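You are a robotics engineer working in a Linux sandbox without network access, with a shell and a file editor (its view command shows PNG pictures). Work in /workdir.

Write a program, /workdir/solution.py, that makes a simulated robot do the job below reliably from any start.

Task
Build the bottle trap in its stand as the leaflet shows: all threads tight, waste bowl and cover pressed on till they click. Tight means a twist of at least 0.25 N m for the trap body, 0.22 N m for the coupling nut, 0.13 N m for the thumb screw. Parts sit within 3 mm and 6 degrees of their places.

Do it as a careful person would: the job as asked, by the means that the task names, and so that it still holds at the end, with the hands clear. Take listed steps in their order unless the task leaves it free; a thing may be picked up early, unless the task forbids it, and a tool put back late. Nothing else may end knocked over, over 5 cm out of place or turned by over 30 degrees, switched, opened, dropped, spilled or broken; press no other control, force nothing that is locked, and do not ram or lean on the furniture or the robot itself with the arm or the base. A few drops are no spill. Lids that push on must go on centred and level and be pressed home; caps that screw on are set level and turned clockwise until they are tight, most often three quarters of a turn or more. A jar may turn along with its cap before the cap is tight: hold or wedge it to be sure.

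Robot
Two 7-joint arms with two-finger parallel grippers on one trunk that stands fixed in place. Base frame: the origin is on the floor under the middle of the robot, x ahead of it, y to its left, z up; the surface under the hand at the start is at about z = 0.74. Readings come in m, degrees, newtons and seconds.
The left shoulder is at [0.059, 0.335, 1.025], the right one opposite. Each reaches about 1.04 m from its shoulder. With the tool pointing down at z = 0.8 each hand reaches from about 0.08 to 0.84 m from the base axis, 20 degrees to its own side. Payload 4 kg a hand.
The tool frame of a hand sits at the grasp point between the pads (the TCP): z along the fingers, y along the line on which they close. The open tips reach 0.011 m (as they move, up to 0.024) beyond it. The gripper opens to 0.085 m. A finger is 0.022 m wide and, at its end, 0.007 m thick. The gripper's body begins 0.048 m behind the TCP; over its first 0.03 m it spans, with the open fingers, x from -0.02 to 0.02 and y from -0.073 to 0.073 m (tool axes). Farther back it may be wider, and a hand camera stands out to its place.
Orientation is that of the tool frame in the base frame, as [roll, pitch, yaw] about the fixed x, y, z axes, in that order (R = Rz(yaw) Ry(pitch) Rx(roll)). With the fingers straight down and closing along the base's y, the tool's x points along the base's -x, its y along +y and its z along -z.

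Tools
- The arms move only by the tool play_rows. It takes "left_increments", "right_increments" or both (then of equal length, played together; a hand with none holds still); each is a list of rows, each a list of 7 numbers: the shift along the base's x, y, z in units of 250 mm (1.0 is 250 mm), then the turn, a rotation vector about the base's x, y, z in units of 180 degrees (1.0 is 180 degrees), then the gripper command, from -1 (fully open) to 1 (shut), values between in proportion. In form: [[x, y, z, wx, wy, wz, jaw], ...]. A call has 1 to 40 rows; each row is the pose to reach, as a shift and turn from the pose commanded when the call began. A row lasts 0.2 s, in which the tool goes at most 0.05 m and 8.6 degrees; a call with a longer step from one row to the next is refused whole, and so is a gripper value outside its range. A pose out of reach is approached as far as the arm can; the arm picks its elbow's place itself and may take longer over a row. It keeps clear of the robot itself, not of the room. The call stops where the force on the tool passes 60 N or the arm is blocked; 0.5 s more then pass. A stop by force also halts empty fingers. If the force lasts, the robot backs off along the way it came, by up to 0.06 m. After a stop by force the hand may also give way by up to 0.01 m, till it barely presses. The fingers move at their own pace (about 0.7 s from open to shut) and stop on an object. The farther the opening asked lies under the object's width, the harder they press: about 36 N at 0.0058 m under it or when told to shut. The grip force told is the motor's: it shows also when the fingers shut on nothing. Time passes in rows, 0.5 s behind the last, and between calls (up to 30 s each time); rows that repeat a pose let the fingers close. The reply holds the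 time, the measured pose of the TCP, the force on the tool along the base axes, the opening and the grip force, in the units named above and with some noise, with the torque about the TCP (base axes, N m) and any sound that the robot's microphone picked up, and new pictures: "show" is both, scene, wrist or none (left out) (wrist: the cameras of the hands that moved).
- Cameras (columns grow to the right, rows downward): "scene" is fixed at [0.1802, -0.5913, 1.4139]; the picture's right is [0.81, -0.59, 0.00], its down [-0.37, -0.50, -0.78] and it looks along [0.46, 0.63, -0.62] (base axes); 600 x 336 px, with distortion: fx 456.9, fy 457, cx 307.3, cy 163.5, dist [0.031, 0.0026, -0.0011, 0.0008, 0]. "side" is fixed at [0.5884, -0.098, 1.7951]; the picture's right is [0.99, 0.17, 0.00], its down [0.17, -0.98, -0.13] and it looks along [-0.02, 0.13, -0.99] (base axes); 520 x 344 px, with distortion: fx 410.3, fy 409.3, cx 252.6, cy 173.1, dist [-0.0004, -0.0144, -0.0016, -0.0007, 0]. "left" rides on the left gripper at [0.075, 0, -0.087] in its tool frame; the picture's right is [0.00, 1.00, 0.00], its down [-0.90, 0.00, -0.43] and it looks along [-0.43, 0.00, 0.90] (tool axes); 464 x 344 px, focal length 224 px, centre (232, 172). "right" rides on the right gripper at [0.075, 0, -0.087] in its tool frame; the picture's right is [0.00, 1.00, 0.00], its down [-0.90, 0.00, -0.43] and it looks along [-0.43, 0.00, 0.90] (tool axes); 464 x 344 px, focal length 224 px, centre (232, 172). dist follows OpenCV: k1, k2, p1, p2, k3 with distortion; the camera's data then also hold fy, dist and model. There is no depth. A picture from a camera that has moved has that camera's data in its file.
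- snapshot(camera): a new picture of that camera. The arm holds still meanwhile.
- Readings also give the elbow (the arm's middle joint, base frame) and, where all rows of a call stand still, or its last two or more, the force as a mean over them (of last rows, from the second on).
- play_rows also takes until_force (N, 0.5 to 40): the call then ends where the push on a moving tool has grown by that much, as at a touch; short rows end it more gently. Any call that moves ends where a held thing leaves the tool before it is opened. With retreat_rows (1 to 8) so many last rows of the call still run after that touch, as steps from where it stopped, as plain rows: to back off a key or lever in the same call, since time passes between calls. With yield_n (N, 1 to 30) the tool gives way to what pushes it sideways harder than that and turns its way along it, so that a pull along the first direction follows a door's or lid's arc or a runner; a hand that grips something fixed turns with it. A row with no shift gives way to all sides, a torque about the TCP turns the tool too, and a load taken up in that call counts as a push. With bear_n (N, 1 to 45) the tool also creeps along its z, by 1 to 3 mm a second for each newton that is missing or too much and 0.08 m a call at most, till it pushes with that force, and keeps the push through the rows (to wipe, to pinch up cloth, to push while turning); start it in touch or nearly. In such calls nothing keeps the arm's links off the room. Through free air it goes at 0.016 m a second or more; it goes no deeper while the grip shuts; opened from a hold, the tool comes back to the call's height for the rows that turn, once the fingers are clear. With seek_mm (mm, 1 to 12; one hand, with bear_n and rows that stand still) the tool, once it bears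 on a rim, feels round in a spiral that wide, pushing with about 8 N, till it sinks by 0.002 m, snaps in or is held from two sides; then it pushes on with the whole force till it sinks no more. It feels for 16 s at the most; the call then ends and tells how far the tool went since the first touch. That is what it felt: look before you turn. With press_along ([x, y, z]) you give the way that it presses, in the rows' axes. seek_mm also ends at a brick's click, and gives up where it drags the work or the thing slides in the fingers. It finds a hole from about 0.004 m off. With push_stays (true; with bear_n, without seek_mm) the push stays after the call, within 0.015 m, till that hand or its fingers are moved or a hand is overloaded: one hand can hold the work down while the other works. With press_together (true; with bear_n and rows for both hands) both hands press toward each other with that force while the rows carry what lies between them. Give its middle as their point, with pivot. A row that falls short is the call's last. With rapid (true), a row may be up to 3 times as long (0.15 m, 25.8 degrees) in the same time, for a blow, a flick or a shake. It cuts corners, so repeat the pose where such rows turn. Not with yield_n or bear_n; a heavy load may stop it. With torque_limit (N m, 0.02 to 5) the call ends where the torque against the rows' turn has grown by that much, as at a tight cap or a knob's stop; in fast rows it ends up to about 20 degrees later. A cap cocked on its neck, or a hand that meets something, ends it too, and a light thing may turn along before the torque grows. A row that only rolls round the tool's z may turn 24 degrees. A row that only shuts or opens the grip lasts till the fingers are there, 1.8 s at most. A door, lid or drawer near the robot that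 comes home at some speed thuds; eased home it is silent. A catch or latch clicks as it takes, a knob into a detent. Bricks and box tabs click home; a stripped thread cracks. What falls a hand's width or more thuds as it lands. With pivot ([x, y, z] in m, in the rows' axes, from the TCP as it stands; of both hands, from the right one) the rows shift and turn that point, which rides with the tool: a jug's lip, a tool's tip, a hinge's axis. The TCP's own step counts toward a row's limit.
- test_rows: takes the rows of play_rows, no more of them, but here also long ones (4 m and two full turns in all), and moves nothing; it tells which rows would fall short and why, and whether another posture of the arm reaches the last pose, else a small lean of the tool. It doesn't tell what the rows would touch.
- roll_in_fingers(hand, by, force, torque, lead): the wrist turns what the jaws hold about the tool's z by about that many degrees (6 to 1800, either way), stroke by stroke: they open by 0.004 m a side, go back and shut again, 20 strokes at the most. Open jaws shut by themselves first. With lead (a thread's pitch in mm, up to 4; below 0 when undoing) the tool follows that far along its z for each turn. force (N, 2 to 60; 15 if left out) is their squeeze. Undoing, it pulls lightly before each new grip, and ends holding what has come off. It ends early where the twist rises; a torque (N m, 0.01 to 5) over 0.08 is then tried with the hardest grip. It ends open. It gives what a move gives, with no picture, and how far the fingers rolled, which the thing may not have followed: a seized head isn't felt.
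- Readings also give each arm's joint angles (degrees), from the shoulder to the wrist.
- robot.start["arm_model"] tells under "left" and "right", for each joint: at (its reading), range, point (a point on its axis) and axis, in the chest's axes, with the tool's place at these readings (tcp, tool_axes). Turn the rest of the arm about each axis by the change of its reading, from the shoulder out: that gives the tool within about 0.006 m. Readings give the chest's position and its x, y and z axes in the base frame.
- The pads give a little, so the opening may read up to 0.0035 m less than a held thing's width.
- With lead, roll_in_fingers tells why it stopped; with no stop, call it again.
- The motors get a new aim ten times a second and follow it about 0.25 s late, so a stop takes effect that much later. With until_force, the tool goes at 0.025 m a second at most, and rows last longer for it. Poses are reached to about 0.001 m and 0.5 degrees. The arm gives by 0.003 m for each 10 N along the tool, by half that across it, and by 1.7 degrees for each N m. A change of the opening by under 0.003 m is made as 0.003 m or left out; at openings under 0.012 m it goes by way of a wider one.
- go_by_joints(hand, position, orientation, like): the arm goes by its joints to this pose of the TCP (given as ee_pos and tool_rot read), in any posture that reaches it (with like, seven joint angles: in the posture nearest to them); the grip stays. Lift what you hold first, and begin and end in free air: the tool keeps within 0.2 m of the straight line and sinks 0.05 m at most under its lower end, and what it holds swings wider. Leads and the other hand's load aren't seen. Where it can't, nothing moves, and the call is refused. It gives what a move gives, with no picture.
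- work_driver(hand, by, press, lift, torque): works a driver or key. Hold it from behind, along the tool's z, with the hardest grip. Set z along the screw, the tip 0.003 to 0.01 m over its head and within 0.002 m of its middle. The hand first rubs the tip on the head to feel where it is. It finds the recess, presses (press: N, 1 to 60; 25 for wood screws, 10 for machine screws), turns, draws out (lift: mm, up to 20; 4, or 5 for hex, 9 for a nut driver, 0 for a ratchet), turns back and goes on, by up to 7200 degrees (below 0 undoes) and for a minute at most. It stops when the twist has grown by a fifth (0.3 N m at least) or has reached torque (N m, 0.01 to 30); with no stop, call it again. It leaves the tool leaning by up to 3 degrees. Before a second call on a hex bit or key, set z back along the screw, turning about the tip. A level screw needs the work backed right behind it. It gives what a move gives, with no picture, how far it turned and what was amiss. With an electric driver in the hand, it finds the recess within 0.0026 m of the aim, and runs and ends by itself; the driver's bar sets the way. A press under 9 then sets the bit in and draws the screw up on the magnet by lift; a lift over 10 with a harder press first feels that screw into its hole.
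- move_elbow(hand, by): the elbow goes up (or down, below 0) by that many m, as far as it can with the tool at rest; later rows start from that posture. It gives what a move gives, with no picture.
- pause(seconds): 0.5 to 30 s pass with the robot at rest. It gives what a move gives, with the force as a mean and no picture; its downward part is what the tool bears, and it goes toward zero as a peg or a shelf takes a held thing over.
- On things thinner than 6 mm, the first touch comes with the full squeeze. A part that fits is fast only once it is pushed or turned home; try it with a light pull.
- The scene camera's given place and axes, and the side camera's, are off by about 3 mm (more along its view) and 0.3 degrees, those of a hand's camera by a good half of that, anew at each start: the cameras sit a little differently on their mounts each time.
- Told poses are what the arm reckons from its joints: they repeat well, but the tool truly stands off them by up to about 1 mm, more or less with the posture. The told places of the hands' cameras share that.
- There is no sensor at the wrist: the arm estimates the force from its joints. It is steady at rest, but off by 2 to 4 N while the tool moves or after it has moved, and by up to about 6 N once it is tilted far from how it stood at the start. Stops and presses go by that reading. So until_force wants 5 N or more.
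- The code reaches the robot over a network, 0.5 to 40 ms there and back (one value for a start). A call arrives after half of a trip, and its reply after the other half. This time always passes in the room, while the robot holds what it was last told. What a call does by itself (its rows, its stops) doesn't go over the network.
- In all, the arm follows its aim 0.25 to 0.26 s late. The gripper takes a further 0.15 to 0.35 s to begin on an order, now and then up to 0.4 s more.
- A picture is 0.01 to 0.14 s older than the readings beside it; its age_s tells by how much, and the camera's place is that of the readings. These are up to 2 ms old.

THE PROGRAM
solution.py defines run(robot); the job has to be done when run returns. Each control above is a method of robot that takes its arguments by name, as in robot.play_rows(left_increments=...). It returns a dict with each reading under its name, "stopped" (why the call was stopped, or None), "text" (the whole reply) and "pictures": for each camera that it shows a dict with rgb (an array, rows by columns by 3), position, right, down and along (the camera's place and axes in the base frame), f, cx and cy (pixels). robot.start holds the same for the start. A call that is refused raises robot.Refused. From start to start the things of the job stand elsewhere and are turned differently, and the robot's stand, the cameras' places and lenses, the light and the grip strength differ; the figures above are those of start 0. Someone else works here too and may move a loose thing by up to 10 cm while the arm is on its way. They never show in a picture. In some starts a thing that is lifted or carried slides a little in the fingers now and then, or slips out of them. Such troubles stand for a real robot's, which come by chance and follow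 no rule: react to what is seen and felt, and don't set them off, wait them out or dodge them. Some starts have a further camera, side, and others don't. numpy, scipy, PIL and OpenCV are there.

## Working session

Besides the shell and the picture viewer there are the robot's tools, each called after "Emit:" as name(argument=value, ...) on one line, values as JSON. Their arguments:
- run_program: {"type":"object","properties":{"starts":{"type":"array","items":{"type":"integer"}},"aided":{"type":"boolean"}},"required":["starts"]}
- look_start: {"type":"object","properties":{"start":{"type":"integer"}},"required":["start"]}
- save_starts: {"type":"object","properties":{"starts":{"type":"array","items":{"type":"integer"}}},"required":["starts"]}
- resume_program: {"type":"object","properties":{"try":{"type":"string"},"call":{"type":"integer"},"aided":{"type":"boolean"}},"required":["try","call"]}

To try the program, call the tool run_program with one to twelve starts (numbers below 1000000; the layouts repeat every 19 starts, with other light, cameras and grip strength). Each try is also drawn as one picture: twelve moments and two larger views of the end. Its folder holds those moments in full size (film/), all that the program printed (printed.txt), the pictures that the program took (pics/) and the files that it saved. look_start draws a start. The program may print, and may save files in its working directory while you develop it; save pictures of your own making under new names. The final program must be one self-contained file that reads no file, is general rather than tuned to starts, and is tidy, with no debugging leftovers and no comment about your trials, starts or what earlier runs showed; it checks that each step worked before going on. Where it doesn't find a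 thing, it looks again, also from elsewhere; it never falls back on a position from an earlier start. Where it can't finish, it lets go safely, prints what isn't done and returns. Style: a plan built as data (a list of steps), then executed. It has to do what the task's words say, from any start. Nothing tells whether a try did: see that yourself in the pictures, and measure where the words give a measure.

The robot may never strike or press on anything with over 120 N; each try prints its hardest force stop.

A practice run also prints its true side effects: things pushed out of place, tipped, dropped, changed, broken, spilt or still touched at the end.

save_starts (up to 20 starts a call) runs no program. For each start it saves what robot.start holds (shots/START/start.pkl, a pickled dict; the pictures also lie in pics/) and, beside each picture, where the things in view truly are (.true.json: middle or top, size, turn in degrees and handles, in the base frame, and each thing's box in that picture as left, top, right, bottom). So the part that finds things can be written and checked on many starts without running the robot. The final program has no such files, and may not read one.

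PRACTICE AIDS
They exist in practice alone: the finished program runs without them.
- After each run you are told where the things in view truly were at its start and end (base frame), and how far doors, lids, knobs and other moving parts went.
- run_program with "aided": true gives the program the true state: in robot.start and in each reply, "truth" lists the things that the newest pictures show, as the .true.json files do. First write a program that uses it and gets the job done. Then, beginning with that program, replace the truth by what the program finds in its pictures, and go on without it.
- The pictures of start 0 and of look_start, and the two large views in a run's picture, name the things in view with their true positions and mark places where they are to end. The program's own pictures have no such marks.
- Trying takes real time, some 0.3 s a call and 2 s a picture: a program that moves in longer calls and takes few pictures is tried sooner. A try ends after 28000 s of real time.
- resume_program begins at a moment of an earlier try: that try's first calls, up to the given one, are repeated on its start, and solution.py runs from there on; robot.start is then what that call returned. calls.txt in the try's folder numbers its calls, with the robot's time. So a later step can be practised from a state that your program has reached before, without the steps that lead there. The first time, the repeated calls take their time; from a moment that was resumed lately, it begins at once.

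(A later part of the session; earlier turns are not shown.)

```bash
cd /workdir; cat src/h_build.py src/i_plan.py
```

```text
# ---------------------------------------------------------------- building

STIFFNESS = 1.5 / MM     # newtons of push for each metre that the aim lies below the hand
STROKE = 270.0
OUTLET_HEADING = -73.0   # in the stand; three turns and a bit later the outlet points as in the leaflet


class Misplaced(Trouble):
    """A close look has shown that a part is not in its place."""


class Builder(Handler):
    """The skills that the plan calls for."""

    # -- the tower in the stand

    def seat(self, item, spin=0.0, above=0.0):
        return self.scene.stand @ frame(turn(EZ, spin), EZ * (item.seat + above) * MM)

    def spin(self, pose):
        return heading(pose[:3, 0]) - heading(self.scene.stand[:3, 0])

    def rim(self, step):
        return self.scene.stand[2, 3] + step.rim * MM

    def nearest_hand(self):
        return min(self.hands, key=lambda hand: np.linalg.norm(hand.shoulder - self.scene.stand[:3, 3]))

    def find_tower(self, guide, views=(), load=()):
        """The stand's pose; with pictures, the tower is first moved to where they show the guide."""
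        scene = self.scene
        if not views:
            return scene.stand
        others = [*scene.others(), *load]
        stand_shows = guide is STAND or max(view.shown(STAND, scene.stand, others) for view in views) > 0.3
        if stand_shows:
            score, stand = track(STAND, scene.stand, views, others, 8 * MM, (5, 5, 0.3, 0.05, 0.05, 3))
            if score < CONVINCING:
                raise TowerMoved("the stand is not where it was")
            if guide is STAND or np.greater(gap(stand, scene.stand), (2 * MM, 2)).any():
                scene.move_tower(stand)
        if guide is not STAND:
            pose, others = scene.poses[guide], [*scene.others(guide), *load]
            topmost = [(item.shape, scene.poses[item]) for item in {guide, *scene.built[-3:]}]
            found = clearest(topmost, views, 4 * MM, load) @ pose
            found = fit(guide.shape, found, views, (1, 1, 0.3, 0.05, 0.05, 0.05), others, 2)
            if not stand_shows and agreement(guide, found, views, others)[0] < 0.35 * scene.scores[guide]:
                raise TowerMoved(f"the {guide.name} is not where it was")
            scene.move_tower(shift(*(found - pose)[:2, 3]) @ scene.stand)
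        return scene.stand

    def refind_tower(self):
        scene, spot = self.scene, self.scene.stand[:3, 3]
        load = [(item.shape, inverse(scene.stand) @ scene.poses[item]) for item in scene.built]
        score, stand = find_slab(STAND, self.look_round(self.nearest_hand(), spot), ground_grid(spot, (0.2, 0.2), 4 * MM), load)
        if score < CONVINCING:
            raise TowerMoved("the stand is not to be seen")
        scene.move_tower(stand)

    def look_at_tower(self, hand, height):
        """Takes slanting pictures of the tower from three sides, between the open fingers."""
        self.park(self.other(hand))
        hand.opening, views = FULL_OPENING, []
        over = frame(DOWN, (*self.scene.stand[:2, 3], height + 35 * MM))
        for roll in np.array([120, 0, -120]) * np.copysign(1, hand.posture(hand.aim)[2]):
            self.travel(hand, hand.rolled(over, roll) @ shift(x=50 * MM))
            views.append(hand.look())
        return views

    def inspect(self, hand, item):
        """Whether a picture shows the part in the tower as the scene has it."""
        scene, view = self.scene, hand.look()
        pose, others = scene.poses[item], scene.others(item)
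        found = fit(item.shape, pose, [view], (2, 2, 3, 3, 3, 3), others)
        score = agreement(item, found, [view], others)[0]
        return score > 0.55 * scene.scores[item] and gap(found, pose)[0] < 2.5 * MM and angle_between(found[:3, 2], EZ) < 3

    def examine(self, hand, step):
        """Finds out whether the step's part is in its place, hangs on the tower or is not there at all."""
        item, scene = step.part, self.scene
        scene.poses[item] = self.seat(item, above=step.rim - item.seat)
        try:
            views = self.look_at_tower(hand, self.rim(step) + item.height)
        finally:
            del scene.poses[item]
        self.find_tower(step.guide, views)
        seat, others, options = self.seat(item, self.spin(self.last_seen[item]), item.proud), scene.others(), []
        radius, travel = item.shape.cloud[:, 1].max(), self.rim(step) - seat[2, 3]
        for tilt, side in [(0, 0), *itertools.product((5, 11, 19, 30, 42), range(0, 360, 30))]:
            hinge = turn(EZ, side)
            pose = seat @ turned_about(np.eye(4), radius * hinge[:, 0], turn(hinge[:, 1], tilt))
            moves = np.array([seat[:3, :3] @ hinge @ (aside * MM, 0, up) for aside in ((-8, -4, 0, 4) if tilt > 15 else (0,))
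                              for up in np.arange(0, max(travel - radius * np.radians(tilt), 0) + 3 * MM, 2 * MM)])
            scores = agreement(item, pose, views, others, moves)
            options.append((scores.max() + 0.05 * (tilt == 0), shift(*moves[scores.argmax()]) @ pose))
        poses = [fit(item.shape, pose, views, (1.5, 1.5, 2, 3, 3, 3), others)
                 for _, pose in sorted(options, key=lambda option: -option[0])[:3]]
        score, pose = max(((agreement(item, pose, views, others)[0] * (1.12 if pose is seat else 1), pose)
                           for pose in (seat, *poses)), key=lambda find: find[0])
        if score < 0.5 * scene.scores[item]:
            return
        if pose[2, 3] + radius * np.radians(angle_between(pose[:3, 2], EZ)) < seat[2, 3] + (4 if item.wall else 2.5) * MM:
            scene.built.append(item)
            pose = seat
        scene.poses[item] = pose

    # -- putting parts in

    def place(self, step):
        """Puts a part in its place in the tower."""
        item, scene = step.part, self.scene
        if item in scene.built:
            return
        if item not in scene.poses:
            self.search([item])
        if item.is_ring and scene.on_tower(scene.poses[item]):
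            hand = self.level_ring(step)
        else:
            hand, goal = self.fetch(step)
            (self.drop_over if item.wall else self.insert)(hand, goal, step)
        if item.is_ring or item is SCREW or not self.inspect(hand, item):
            self.examine(hand, step)
        else:
            scene.built.append(item)
        if item not in scene.built:
            raise Misplaced(f"the {item.name} does not sit right")

    def way_in(self, step, pose):
        """The way by which the step's part gets from this pose to its place, or None."""
        item = step.part
        spins = {CUP: SPINS[::4], BODY: [OUTLET_HEADING]}.get(item, SPINS)
        goals = [self.seat(item, spin, item.proud + step.early) for spin in spins]
        return self.choose(item, pose, goals, self.rim(step) + 8 * MM - goals[0][2, 3])

    def make_way(self, step):
        """Stands the step's part up or moves it to where it can be taken, or else its nearest neighbour farther off."""
        scene, part = self.scene, step.part
        spot, to_be_raised = scene.poses[part][:3, 3], part is not SCREW and not is_upright(part, scene.poses[part])

        def to_tower(place):
            return getattr(self.way_in(step, place), "cost", np.inf)

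        def to_its_foot(place):
            foot = (*apply(place, part.shape.middle)[:2], scene.board[2, 3])
            return getattr(self.choose(part, place, [frame(turn(EZ, spin), foot) for spin in SPINS]), "cost", np.inf)

        def distance(item):
            return np.linalg.norm(apply(scene.poses[item], item.shape.samples) - spot, axis=1).min()

        if scene.poses[part][2, 2] < -0.9:
            if self.turn_over(part):
                return
        elif (to_be_raised and self.relocate(part, to_tower, upright=True)
              or self.relocate(part, to_its_foot if to_be_raised else to_tower)):
            return
        if not scene.on_tower(scene.poses[part]):
            self.search([part])
            if np.linalg.norm(scene.poses[part][:3, 3] - spot) > 3 * MM:
                return
        for item in sorted((item for item in scene.poses if item is not part and item not in scene.built), key=distance):
            if distance(item) < 0.15 and self.relocate(
                    item, lambda place: 0 if np.linalg.norm(place[:3, 3] - spot) > 0.19 else np.inf):
                return
        raise Trouble(f"no hand can get at the {part.name}")

    def fetch(self, step):
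        """Picks the step's part up; returns the hand and the part's place in the stand's frame."""
        item, scene = step.part, self.scene
        for _ in range(6):
            if item.is_ring and scene.poses[item][2, 2] < 0:
                scene.poses[item] = scene.poses[item] @ frame(turn(EX, 180), EZ * item.height)
            way = self.way_in(step, scene.poses[item])
            if way:
                self.pick(item, way)
                return way.hand, inverse(scene.stand) @ way.goal
            self.make_way(step)
        raise Trouble(f"no hand can get at the {item.name}")

    def insert(self, hand, goal, step):
        """Takes the held part to its place and lets go; where it sticks, it is lined up anew, then nudged about."""
        item, rim, find_base = step.part, self.rim(step), partial(self.find_tower, step.guide)
        for nudges in (NUDGES[:1], NUDGES[:1], KEY_NUDGES * (item is CUP) + NUDGES[1:5], NUDGES[5:]):
            place, mouth = self.line_up(hand, goal, rim, find_base), rim
            if step.ledge:
                mouth = self.scene.stand[2, 3] + step.ledge * MM
                self.gauge(hand, place, mouth)
            if self.lower(hand, place, mouth, nudges, 0 if step.early else 4 * MM):
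                return self.let_go(hand, frame(turn(EZ, heading(hand.load[:3, 0])), place[:3, 3] - step.early * MM * EZ))
            hand.rise(rim + 8 * MM - hand.load[2, 3], 0.01)
        raise Trouble(f"the {item.name} does not go in")

    def drop_over(self, hand, goal, step):
        """Lets a rubber ring go with the finger tips just above the rim."""
        item, rim = step.part, self.rim(step)
        place = self.line_up(hand, goal, rim, partial(self.find_tower, step.guide))
        self.check_held(hand, hand.look())
        tool = place @ inverse(hand.in_hand)
        tool = shift(z=rim + 0.5 * MM - apply(tool, hand_cloud(hand.held_width))[:, 2].min()) @ tool
        hand.settle(shift(z=(item.grip + 1.5) * MM) @ tool)
        hand.settle(tool)
        self.let_go(hand)

    def level_ring(self, step):
        """Pins the sides of a hanging ring to the rim, turns it level, draws its high side over the edge and down."""
        item, seat, pose = step.part, self.seat(step.part), self.scene.poses[step.part]
        outside, pose = np.ptp(item.shape.cloud[:, 0]), frame(pose[:3, :3], (*seat[:2, 3], pose[2, 3]))
        hinge = unit(np.cross(pose[:3, 2], EZ))
        rot = turn(hinge, angle_between(pose[:3, 2], EZ)) @ pose[:3, :3]
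        level = frame(rot, pose[:3, 3] + MM * EZ + 2.5 * MM * np.cross(hinge, EZ))
        options = [(hand, pinch(outside, -1.5 * MM, heading(hinge @ pose[:3, :3]) + side, pitch).tool, abs(pitch))
                   for hand in self.hands for side in (90, -90) for pitch in range(-45, 46, 5)]
        hand, grasp, _ = min(options, key=lambda option: 0.1 * option[2] + sum(
            option[0].effort(place @ option[1]) for place in (pose, level)))
        self.park(self.other(hand))
        hand.opening = outside + JAW_ROOM
        self.travel(hand, shift(z=self.rim(step) + 0.03 - pose[2, 3]) @ pose @ grasp)
        hand.feel(pose @ grasp, step=4 * MM)
        hand.settle(pose @ grasp)
        hand.set_opening(outside - 3 * MM)
        hand.play([blend(pose, level, share) @ grasp for share in np.arange(1, 9) / 8])
        lowest = min(level[2, 3], max(seat[2, 3] + 2.5 * MM, level[2, 3] - 15 * MM))
        hand.feel(frame(rot, (*seat[:2, 3], lowest)) @ grasp, 12, 1.5 * MM)
        hand.set_opening(outside + JAW_ROOM)
        self.withdraw(hand)
        return hand

    # -- pressing and screwing

    def reach_for(self, hand, item, roll):
        """Brings the open fingers round a part in the tower; returns the pose in which they are to close."""
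        scene, grasp = self.scene, clasp(item.width * MM, item.grip * MM).tool
        hand.opening = item.width * MM + JAW_ROOM
        self.travel(hand, shift(z=item.height - item.grip * MM + 25 * MM) @ hand.rolled(scene.poses[item] @ grasp, roll))
        self.find_tower(item, [hand.look()], [(HAND_BULK, self.other(hand).pose)])
        tool = hand.rolled(scene.poses[item] @ grasp, roll)
        hand.settle(hand.leaned(shift(z=item.height - item.grip * MM + 5 * MM) @ tool))
        if hand.feel(tool) and hand.pose[2, 3] > tool[2, 3] + 2 * MM:
            raise Trouble(f"the fingers met something beside the {item.name}")
        return tool

    def press(self, step):
        """Pushes a part down, a little harder each time, until it clicks."""
        item, hand = step.part, self.nearest_hand()
        self.park(self.other(hand))
        tool = self.reach_for(hand, item, np.clip(hand.posture(hand.aim)[2], -90, 90))
        hand.settle(tool)
        hand.grip(item, item.width * MM)
        light = hand.force[2]
        while not hand.clicked and hand.force[2] - light < step.push and hand.aim[2, 3] > tool[2, 3] - 0.035:
            hand.play([shift(z=-2.5 * MM) @ hand.aim] * 3)
        self.withdraw(hand)
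        if not hand.clicked:
            raise Trouble(f"the {item.name} did not click")
        hand.clicked, self.scene.poses[item] = False, self.seat(item)

    @contextmanager
    def steadying(self, hand):
        """Holds the waste bowl from the side, the camera above the fingers, while something else is done."""
        scene = self.scene

        def hold(yaw):
            rot = tool_rotation(yaw, -90)
            return frame(rot, apply(scene.poses[BOWL], EZ * 20 * MM) - 8 * MM * rot[:, 2])

        yaw = min(hand.outward * np.arange(60, 165, 15), key=lambda yaw: hand.effort(hold(yaw)))
        self.park(self.other(hand))
        hand.opening = 0.075
        self.travel(hand, hold(yaw) @ shift(z=-0.08))
        self.find_tower(FIBRE_WASHER, [hand.look()])
        try:
            hand.settle(hold(yaw) @ shift(z=-0.04))
            hand.feel(hold(yaw), step=4 * MM)
            hand.grip(BOWL, 0.05)
            yield
        finally:
            self.withdraw(self.other(hand))
            hand.set_opening(0.075)
            hand.move(hand.aim @ shift(z=-0.08))

    def screw(self, step):
        """Turns a part clockwise, stroke by stroke, until it has twice borne well over the twist that it needs."""
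        hand, proofs = self.nearest_hand(), 0
        self.park(self.other(hand))
        with self.steadying(self.other(hand)) if step.steadied else nullcontext():
            self.reach_for(hand, step.part, -STROKE / 2)
            for _ in range(16):
                proofs += self.stroke(hand, step) > 1.3 * step.torque
                if proofs == 2:
                    break
        self.withdraw(hand)
        if proofs < 2 or self.degrees_left(step) > 180:
            raise Trouble(f"the {step.part.name} is not tight")

    def degrees_left(self, step):
        return 360 * (self.scene.poses[step.part] - self.seat(step.part))[2, 3] / MM / step.lead

    def stroke(self, hand, step):
        """Turns back, grips, turns on and lets go; returns the twist that the part bore at the end."""
        item, scene, left = step.part, self.scene, self.degrees_left(step)
        length = min(STROKE, left + 90)
        start = hand.rolled(scene.poses[item] @ clasp(item.width * MM, item.grip * MM).tool, -STROKE / 2)
        hand.roll(-STROKE / 2 - hand.posture(hand.aim)[2], 20)
        hand.settle(start)
        hand.grip(item, item.width * MM)
        fast, slack, held = np.clip(left - 60, 0, length), hand.torque[2], None

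        def bear(share):
            hand.play([shift(z=-share * step.push / STIFFNESS) @ hand.pose] * 2)

        bear(0.3)
        stopped = hand.roll(fast, 20, torque_limit=0.6)
        if fast < length and not stopped:
            bear(1)
            stopped = hand.roll(length - fast, 2.5, torque_limit=1.5 * step.torque)
        if stopped or length > left:
            bear(1)
            for _ in range(10):
                hand.play([hand.aim @ frame(turn(EZ, 1.5))] * 3)
                if hand.torque[2] - slack > 2.1 * step.torque:
                    break
            held = hand.torque[2]
        turned = (heading(start[:3, 0]) - heading(hand.pose[:3, 0]) + 20) % 360 - 20
        scene.poses[item] = self.seat(item, self.spin(scene.poses[item]) - turned, max(0.0, left - turned) / 360 * step.lead)
        hand.play([hand.pose])
        hand.set_opening(item.width * MM + JAW_ROOM)
        return 0.0 if held is None else held - hand.torque[2]

    # -- troubles

    def clear_hands(self):
        """Puts down what the hands hold and takes them out of the way."""
        for hand in sorted(self.hands, key=lambda hand: (hand.holds(), hand.pose[2, 2])):
            hand.rest()
            hand.aim = hand.pose
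            if hand.holds():
                self.put_away(hand)
            if hand.held:
                self.scene.fallen.add(hand.held)
                self.last_seen[hand.held], hand.held = hand.load, None
            self.withdraw(hand)
            self.park(hand)

    def recover(self, step, trouble):
        """Clears the hands and finds the tower, and a part that got lost over it, again."""
        self.clear_hands()
        if isinstance(trouble, TowerMoved):
            self.refind_tower()
        pose = self.scene.poses.get(step.part, self.last_seen.get(step.part))
        if step.part not in self.scene.built and self.scene.on_tower(pose) and not isinstance(trouble, Misplaced):
            self.examine(self.nearest_hand(), step)
# ---------------------------------------------------------------- the plan

@dataclass(frozen=True)
class Step:
    """One step of the leaflet (lengths in mm)."""

    skill: object
    part: Item
    guide: Item = None       # the piece on which the part is lined up
    rim: float = 0.0         # height above the board of what the part has to pass
    ledge: float = 0.0       # and of the ledge round its hole, where that lies deeper
    early: float = 0.0       # how far above its seat the fingers let go of it
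    lead: float = 0.0        # of the thread
    torque: float = 0.0      # N m from which the thread is tight
    push: float = 0.0        # N to bear down with
    steadied: bool = False   # whether the other hand holds the bowl


PLAN = [
    Step(Builder.place, CUP, guide=STAND, rim=34),
    Step(Builder.place, SIEVE, guide=CUP, rim=78),
    Step(Builder.place, SEAL, guide=CUP, rim=88),
    Step(Builder.place, BODY, guide=CUP, rim=88),
    Step(Builder.screw, BODY, lead=2, torque=0.25, push=24),
    Step(Builder.place, PIPE, guide=BODY, rim=141),
    Step(Builder.place, WASHER, guide=PIPE, rim=196),
    Step(Builder.place, SLIP_RING, guide=PIPE, rim=196),
    Step(Builder.place, NUT, guide=PIPE, rim=196),
    Step(Builder.screw, NUT, lead=2, torque=0.22, push=22),
    Step(Builder.place, BOWL, guide=PIPE, rim=196),
    Step(Builder.press, BOWL, push=35),
    Step(Builder.place, GASKET, guide=BOWL, rim=226),
    Step(Builder.place, FIBRE_WASHER, guide=BOWL, rim=226),
    Step(Builder.place, STRAINER, guide=BOWL, rim=227, early=4.5),
    Step(Builder.place, SCREW, guide=STRAINER, rim=230, ledge=213.4),
    Step(Builder.screw, SCREW, lead=1, torque=0.13, push=6, steadied=True),
    Step(Builder.place, COVER, guide=SCREW, rim=245),
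    Step(Builder.press, COVER, push=35),
]
ATTEMPTS = 8


def persist(robot, action, recover=lambda trouble: None):
    """Does something, recovering from troubles and trying again; returns the last trouble if it never works."""
    trouble = None
    for _ in range(ATTEMPTS):
        try:
            if trouble:
                recover(trouble)
            action()
            return None
        except (Trouble, robot.Refused) as error:
            trouble = error
    return trouble


def run(robot):
    builder, todo = Builder(robot), list(PLAN)
    trouble = persist(robot, builder.survey)
    while todo and not trouble:
        step = todo[0]
        trouble = persist(robot, partial(step.skill, builder, step), partial(builder.recover, step))
        todo = todo if trouble else todo[1:]
    if builder.scene:
        persist(robot, builder.clear_hands)
    if trouble:
        print(f"Stopped: {trouble}. Not done:", ", ".join(f"{step.skill.__name__} the {step.part.name}" for step in todo))
    else:
        print("The bottle trap is built.")
```

```bash
cd /workdir; sed -n 95,160p src/g_job.py; cat src/d_vision.py
```

```text
    def survey(self):
        """Finds everything, and on the way how each camera sits and how high each hand truly is."""
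        views, found = self.find_board(), {}
        for hand in self.hands:
            views[hand] += self.look_round(hand, self.scene.board[:3, 3] + 0.19 * hand.outward * EY)
            hand.tint = np.median([view.tint for view in views[hand]], 0)
            landmarks = [(FIXTURES, self.scene.board), (STAND.shape, self.scene.stand)]
            hand.mount = hand.mount @ rough_mount(views[hand], landmarks)
            for _ in range(2):
                hand.mount, landmarks = calibrate(views[hand], landmarks, hand.mount)
            found[hand] = [pose for _, pose in landmarks]
        board, stand = (blend(*pair, 0.5) for pair in zip(*found.values()))
        for hand in self.hands:
            offset = (stand - found[hand][1])[:3, 3] * (1, 1, 0)
            hand.correct(offset)
            for view in views[hand]:
                view.move(offset)
        self.scene, seen = Scene(board, stand), sum(views.values(), [])
        missing = self.scene.search(PARTS, seen)
        self.scene.map_backdrop(seen)
        if missing:
            self.search(missing)
        for hand in self.hands[::-1]:
            self.feel_board(hand, views[hand][-1])

    def feel_board(self, hand, view):
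        """Touches a bare spot of the board, which tells the height of the finger tips."""
        hand.opening = 0.03
        relief, level = self.scene.relief(), self.scene.board[2, 3] + tip_reach(hand.opening)
        spots = self.spots(self.scene.board[:3, 3] + 0.15 * hand.outward * EY)
        poses = (frame(tool_rotation(yaw), (*spot[:2], level + MM)) for spot in spots for yaw in (90, -90, 0, 180))
        pose = next((pose for pose in poses
                     if hand.effort(pose) < 3 and relief.room(apply(pose, hand.cloud())) > 10 * MM), None)
        if pose is None:
            raise Trouble("there is no bare spot on the board")
        self.park(self.other(hand))
        self.travel(hand, shift(z=0.02) @ pose)
        if not hand.feel(shift(z=-0.015) @ pose, 6, 1.5 * MM) or abs(hand.pose[2, 3] - level) > 8 * MM:
            raise Trouble("the board is not where it was seen")
        error = hand.pose[2, 3] - level
        hand.correct(-error * EZ)
        hand.mount = inverse(view.told) @ shift(z=error) @ view.told @ hand.mount
        hand.rise(0.03)

    def search(self, items):
        """Looks for parts: round where they were last, then over the whole board and beside it."""
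        middle = self.scene.board[:3, 3]
        self.last_seen.update({item: self.scene.poses[item] for item in items if item in self.scene.poses})
        points = [self.last_seen[item][:3, 3] for item in items if item in self.last_seen][:1]
        points += [middle + (x, y * side, 0) for x, y in ((0, 0.19), (0.06, 0.33)) for side in (1, -1)]
        views = []
        for point in points:
            views += self.look_round(min(self.hands, key=lambda hand: np.linalg.norm(hand.shoulder - point)), point)
            items = self.scene.search(items, views, margin=0.2)
            if not items:
                return
        raise Trouble("not to be seen: " + ", ".join(item.name for item in items))

    def confirm(self, view, item, neighbours=True):
        """Checks that the part, and those round it, are still where they were, as far as a new picture shows them."""
        scene, lost = self.scene, []
        for part, pose in scene.poses.items():
            near = neighbours and part not in scene.built and np.linalg.norm((pose - scene.poses[item])[:3, 3]) < 0.2
            others = scene.others(part)
            if (near or part is item) and view.shown(part, pose, others) > (0.3 if part is item else 0.8):
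                score, found = track(part, pose, [view], others, 6 * MM, (6, 6, 0.5, 0.3, 0.3, 0.3 if part is CUP else 3))
# ---------------------------------------------------------------- pictures

BOARD_RGB = np.array([72.0, 88.0, 76.0])
# log(red/green), log(blue/green), their spread, and the range of log brightness, with the board at BOARD_RGB
COLOURS = {"board": (-0.18, -0.13, 0.07, 3.3, 4.62), "table": (-0.20, -0.17, 0.07, 4.8, 5.5),
           "wood": (0.30, -0.38, 0.12, 3.6, 5.4), "white": (0.04, 0.01, 0.08, 4.3, 5.9),
           "grey": (0.02, 0.04, 0.08, 3.4, 5.1), "steel": (0.03, 0.03, 0.08, 3.6, 5.9),
           "black": (0.0, -0.06, 0.16, 2.0, 3.95), "teal": (-0.80, 0.0, 0.30, 2.6, 5.0),
           "blue": (-0.24, 0.39, 0.20, 3.6, 5.4), "red": (0.85, -0.12, 0.25, 3.2, 5.2),
           "orange": (0.61, -0.65, 0.20, 3.4, 5.2), "yellow": (0.17, -0.80, 0.21, 3.6, 5.4),
           "brass": (0.27, -0.93, 0.26, 3.0, 5.4)}
KINDRED = ({"white", "grey", "steel", "black"}, {"yellow", "brass"})
DIRECTIONS = 8


def kin_of(colour):
    """The colours that a picture does not tell from this one."""
    return next((group for group in KINDRED if colour in group), {colour})


class View:
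    """A hand camera's picture with the camera's pose; the hand in it is masked out."""

    def __init__(self, picture, tool, opening, mount, tint=None):
        axes = Rotation.from_matrix(np.transpose([picture[key] for key in ("right", "down", "along")])).as_matrix()
        self.told, self.tool, self.opening = frame(axes, picture["position"]), tool, opening
        self.focal, self.centre = picture["f"], np.array([picture["cx"], picture["cy"]]) - 0.5
        self.raw = cv2.GaussianBlur(np.asarray(picture["rgb"], np.float32), (0, 0), 0.6)
        self.size = np.array(self.raw.shape[1::-1])
        self.set_mount(mount)
        self.tint = self.board_colour() if tint is None else tint
        self.image, self.shares = np.float32(self.raw * BOARD_RGB / self.tint), {}

    def set_mount(self, mount):
        self.camera = self.told @ mount
        self.eye = self.camera[:3, 3]
        hand = np.zeros(self.raw.shape[:2], np.uint8)
        for box in hand_boxes(self.opening)[:15]:
            corners = self.project(apply(self.tool, list(itertools.product(*zip(box.low, box.high)))))
            cv2.fillConvexPoly(hand, cv2.convexHull(np.round(corners).astype(np.int32)), 1)
        self.free = cv2.dilate(hand, np.ones((5, 5), np.uint8)) == 0
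        self.free[:3], self.free[-3:], self.free[:, :3], self.free[:, -3:] = False, False, False, False

    def move(self, offset):
        """Corrects where the hand stood when the picture was taken."""
        self.told, self.tool, self.camera = (shift(*offset) @ pose for pose in (self.told, self.tool, self.camera))
        self.eye = self.camera[:3, 3]

    def board_colour(self):
        """The darker green in the picture."""
        red, green, blue = np.moveaxis(self.raw, -1, 0)
        greenish = self.free & (green > 1.04 * red) & (green > 1.06 * blue) & (green > 30)
        pixels = self.raw[greenish] if greenish.any() else BOARD_RGB[None]
        return np.median(pixels[pixels[:, 1] <= np.median(pixels[:, 1])], 0)

    def project(self, points):
        local = (points - self.eye) @ self.camera[:3, :3]
        return local[..., :2] / np.maximum(local[..., 2:], 0.005) * self.focal + self.centre

    def pixels(self, uv):
        cols, rows = np.moveaxis(np.clip(uv + 0.5, 0, self.size - 1).astype(int), -1, 0)
        return rows, cols

    def sees(self, points):
        return self.free[self.pixels(self.project(points))]

    @cached_property
    def likeness(self):
        """For each colour, how much each pixel looks like it."""
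        red, green, blue = np.moveaxis(np.log(self.image + 8), -1, 0)
        level, likeness = (red + green + blue) / 3, {}
        for name, (warm, cool, spread, darkest, brightest) in COLOURS.items():
            misfit = (((red - green - warm) ** 2 + (blue - green - cool) ** 2) / spread ** 2
                      + (level - np.clip(level, darkest, brightest)) ** 2 / 0.12 ** 2)
            likeness[name] = 1 / (1 + misfit / 2) ** 2
        return likeness

    def share(self, colour):
        """For each pixel, how surely it has this colour rather than an unrelated one."""
        if colour not in self.shares:
            kin = kin_of(colour) - {colour}
            best = np.max([likeness for name, likeness in self.likeness.items() if name not in kin], 0)
            self.shares[colour] = (self.likeness[colour] / (best + 0.01)) ** 2
        return self.shares[colour]

    @cached_property
    def edge_maps(self):
        """For each direction across an edge, how clear an edge there is at each pixel."""
        smooth = np.log(cv2.GaussianBlur(self.image, (0, 0), 0.5) + 25)
        across, down = (cv2.Sobel(smooth, -1, dx, 1 - dx) / 8 for dx in (1, 0))
        total = np.linalg.norm(np.hypot(across, down), axis=2) + 1e-6
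        maps = []
        for angle in np.arange(DIRECTIONS) * np.pi / DIRECTIONS:
            slope = np.linalg.norm(across * np.cos(angle) + down * np.sin(angle), axis=2)
            maps.append(slope ** 2 / (slope ** 2 + 0.055 ** 2) * (slope / total) ** 4)
        return np.array(maps, np.float32)

    def hidden(self, points, others):
        hidden = np.zeros(len(points), bool)
        for shape, pose in others:
            back = inverse(pose)
            hidden |= shape.hides(apply(back, points), apply(back, self.eye))
        return hidden

    def shown(self, item, pose, others=()):
        """The share of the item that is in the picture and not hidden."""
        points = apply(pose, item.shape.samples[::2])
        return np.mean(self.sees(points) & ~self.hidden(points, others))

    def outline(self, shape, pose, others=(), pixels=2.5):
        """The shape's edge points and tangents (in its frame) that the camera can see."""
        eye = apply(inverse(pose), self.eye)
        spacing = pixels * np.linalg.norm(eye - shape.middle) / self.focal
        points, tangents = shape.visible_edges(eye, spacing)
        seen = ~self.hidden(apply(pose, points), others)
        return points[seen], tangents[seen]

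    def across(self, points, tangents):
        """Pixels of edge points and the unit normals of the edges in the picture."""
        uv = self.project(points)
        along = unit(self.project(points + 1e-4 * tangents) - uv)
        return uv, along[:, ::-1] * [-1, 1]

    def measure(self, pose, outline, radius):
        """Finds the picture's edges near an outline: world points, pixel gradients, offsets and weights."""
        points = apply(pose, outline[0])
        uv, normal = self.across(points, outline[1] @ pose[:3, :3].T)
        steps = np.arange(-radius - 1, radius + 1.01, 0.25)
        profile = 0
        for side in (-1, 0, 1):
            at = np.float32(uv[:, None] + steps[:, None] * normal[:, None] + side * (normal[:, ::-1] * [1, -1])[:, None])
            profile = profile + cv2.remap(self.image, at[..., 0], at[..., 1], cv2.INTER_CUBIC) / 3
        slope, steps = np.linalg.norm(profile[:, 4:] - profile[:, :-4], axis=2), steps[3:-3]
        before, here, after = slope[:, :-2], slope[:, 1:-1], slope[:, 2:]
        merit = (here >= after) * (here > before) * np.minimum(here, 30) * np.exp(-(steps / radius) ** 2)
        best = np.arange(len(uv)), merit.argmax(1)
        offset = steps[best[1]] + 0.125 * (before - after)[best] / np.minimum((before - 2 * here + after)[best], -1e-6)
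        weight = np.clip((here[best] - 4) / 15, 0, 1) * (merit[best] > 0) / (1 + (offset / (0.4 * radius)) ** 2) ** 2
        gradient = np.stack([np.sum((self.project(points + 1e-5 * axis) - uv) * normal, 1) / 1e-5
                             for axis in np.eye(3)], 1)
        return points, gradient, np.where(weight > 0, offset, 0), weight * self.free[self.pixels(uv)]

    def edge_layers(self, normal):
        return np.round(np.arctan2(normal[:, 1], normal[:, 0]) * DIRECTIONS / np.pi).astype(int) % DIRECTIONS

    def clarity(self, shape, pose, others=(), moves=np.zeros((1, 3))):
        """How many clear edges of the picture lie on those of the shape at the pose, after each move."""
        points, tangents = self.outline(shape, pose, others)
        points = apply(pose, points)
        layers = self.edge_layers(self.across(points, tangents @ pose[:3, :3].T)[1])
        at = self.pixels(self.project(points + moves[:, None]))
        return np.sum(self.edge_maps[(layers, *at)] * self.free[at], 1)

    def agreement(self, item, pose, others=(), moves=np.zeros((1, 3))):
        """How well edges and colours bear out the item at the pose, after each move, and how much of it shows."""
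        points, tangents = self.outline(item.shape, pose, pixels=4)
        points, body = apply(pose, points), apply(pose, item.shape.samples)
        uv, normal = self.across(points, tangents @ pose[:3, :3].T)
        facing = self.edge_layers(normal)
        distance = np.linalg.norm(apply(pose, item.shape.middle) - self.eye)
        sideways = np.c_[normal, 0 * facing] @ self.camera[:3, :3].T * 3.5 * distance / self.focal
        beside = np.concatenate([points + sideways, points - sideways])
        behind = beside + unit(beside - self.eye) * 2 * item.shape.reach
        beside = beside[~self.hidden(behind, [(item.shape, pose)])]
        means, shown = [], 1.0
        for samples, layer in ((points, None), (body, self.share(item.colour)), (beside, self.share(item.colour))):
            rows, cols = self.pixels(self.project(samples + moves[:, None]))
            seen = self.free[rows, cols] & ~self.hidden(samples, others)
            values = self.edge_maps[facing, rows, cols] if layer is None else layer[rows, cols]
            means.append(np.sum(values * seen, 1) / (seen.sum(1) + 1))
            shown = np.minimum(shown, seen.sum(1) / (len(samples) + 1))
        return np.sqrt(np.maximum(means[0] * (means[1] - means[2]), 0)), shown


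# ---------------------------------------------------------------- fitting shapes to pictures

def twist_rows(points, gradient, centre, axes):
    """How a shift and a turn about the centre, in these axes, move edge points across their edges."""
    return np.hstack([gradient @ axes, np.cross(points - centre, gradient) @ axes])


def twisted(pose, twist, centre, axes=np.eye(3)):
    rot = Rotation.from_rotvec(axes @ twist[3:]).as_matrix()
    return shift(*(axes @ twist[:3])) @ turned_about(pose, centre, rot)


def variances(slack):
    """Variances from a slack: three shifts in mm and three turns in degrees."""
    return (np.array(slack) * np.repeat([MM, np.pi / 180], 3)) ** 2


def fit(shape, pose, views, slack, others=(), radius=4.0, axes=np.eye(3), centre=None):
    """Moves a shape, within its slack, until its edges lie on those in the pictures."""
    centre = apply(pose, shape.middle) if centre is None else centre
    prior, twist, found = 1 / variances(slack), np.zeros(6), pose
    for step in range(9):
        if step in (0, 4):
            outlines = [view.outline(shape, found, others) for view in views]
        matrix, vector = np.diag(prior), -prior * twist
        for view, outline in zip(views, outlines):
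            if len(outline[0]):
                points, gradient, offset, weight = view.measure(found, outline, max(1.5, radius * 0.72 ** step))
                rows = twist_rows(points, gradient, centre + axes @ twist[:3], axes)
                depth = np.r_[0.008 * (centre - view.eye) @ axes, 0, 0, 0]
                doubt = np.diag(variances((0.2, 0.2, 0.2, 0.4, 0.4, 0.1))) + np.outer(depth, depth)
                weighted = np.linalg.solve(np.eye(6) + (rows.T * weight) @ rows @ doubt, rows.T * weight)
                matrix, vector = matrix + weighted @ rows, vector + weighted @ offset
        twist = twist + np.linalg.solve(matrix, vector)
        found = twisted(pose, twist, centre, axes)
    return found


def level_moves(reach, step):
    steps = np.arange(-reach, reach + step / 2, step)
    return np.array([(x, y, 0) for x in steps for y in steps])


def clearest(things, views, reach, others=()):
    """The level shift, within the reach, that puts the edges of these shapes and poses on the clearest ones seen."""
    moves = level_moves(reach, reach / 10)
    scores = sum(view.clarity(*thing, [*others, *(rest for rest in things if rest is not thing)], moves)
                 for thing in things for view in views)
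    return shift(*moves[scores.argmax()])


def rough_mount(views, landmarks):
    """The shift of a camera across its tool with which views at several headings agree best on the landmarks."""
    moves, side = level_moves(16 * MM, MM), 33
    maps = np.reshape([[view.clarity(*landmark, moves=moves) for view in views] for landmark in landmarks],
                      (len(landmarks), len(views), side, side))

    def clarity(offset):
        cells = [(view.tool[:2, :3] @ offset) / MM for view in views]
        return sum(sum(ndimage.shift(seen, by, order=1) for seen, by in zip(row, cells)).max() for row in maps)

    to_camera = views[0].told[:3, :3].T @ views[0].tool[:3, :3]
    return shift(*to_camera @ max(level_moves(9 * MM, MM), key=clarity))


def calibrate(views, landmarks, mount):
    """Finds how a camera sits on its mount, and where the landmarks are, from views at several headings."""
    for view in views:
        view.set_mount(mount)
    poses = [clearest([landmark], views, 10 * MM) @ landmark[1] for landmark in landmarks]
    prior = 1 / np.concatenate([variances((2, 2, 2, 0.2, 0.2, 0.2))] + [variances((20, 20, 0.2, 0.03, 0.03, 3))] * len(poses))
    state = np.r_[mount[:3, 3], np.radians(rotation_vector(mount[:3, :3])), np.zeros(6 * len(poses))]
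    for step in range(10):
        if step in (0, 5):
            outlines = [[view.outline(shape, pose, pixels=4) for (shape, _), pose in zip(landmarks, poses)]
                        for view in views]
        matrix, vector = np.diag(prior), -prior * state
        for view, sights in zip(views, outlines):
            square, column = np.zeros_like(matrix), np.zeros_like(vector)
            for i, (pose, outline) in enumerate(zip(poses, sights)):
                points, gradient, offset, weight = view.measure(pose, outline, max(1.5, 4 * 0.8 ** step))
                rows = np.zeros((len(points), len(prior)))
                rows[:, :6] = -twist_rows(points, gradient, view.eye, view.camera[:3, :3])
                rows[:, 6 * i + 6:6 * i + 12] = twist_rows(points, gradient, pose[:3, 3], np.eye(3))
                square, column = square + (rows.T * weight) @ rows, column + rows.T @ (weight * offset)
            own = square[:, :6] @ np.linalg.inv(square[:6, :6] + np.diag(1 / variances((0.3, 0.3, 0.3, 0.04, 0.04, 0.04))))
            matrix, vector = matrix + square - own @ square[:6], vector + column - own @ column[:6]
        change = np.linalg.solve(matrix, vector)
        state += change
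        mount = mount @ twisted(np.eye(4), change[:6], np.zeros(3))
        poses = [twisted(pose, change[6 * i + 6:6 * i + 12], pose[:3, 3]) for i, pose in enumerate(poses)]
        for view in views:
            view.set_mount(mount)
    return mount, [(shape, pose) for (shape, _), pose in zip(landmarks, poses)]
```

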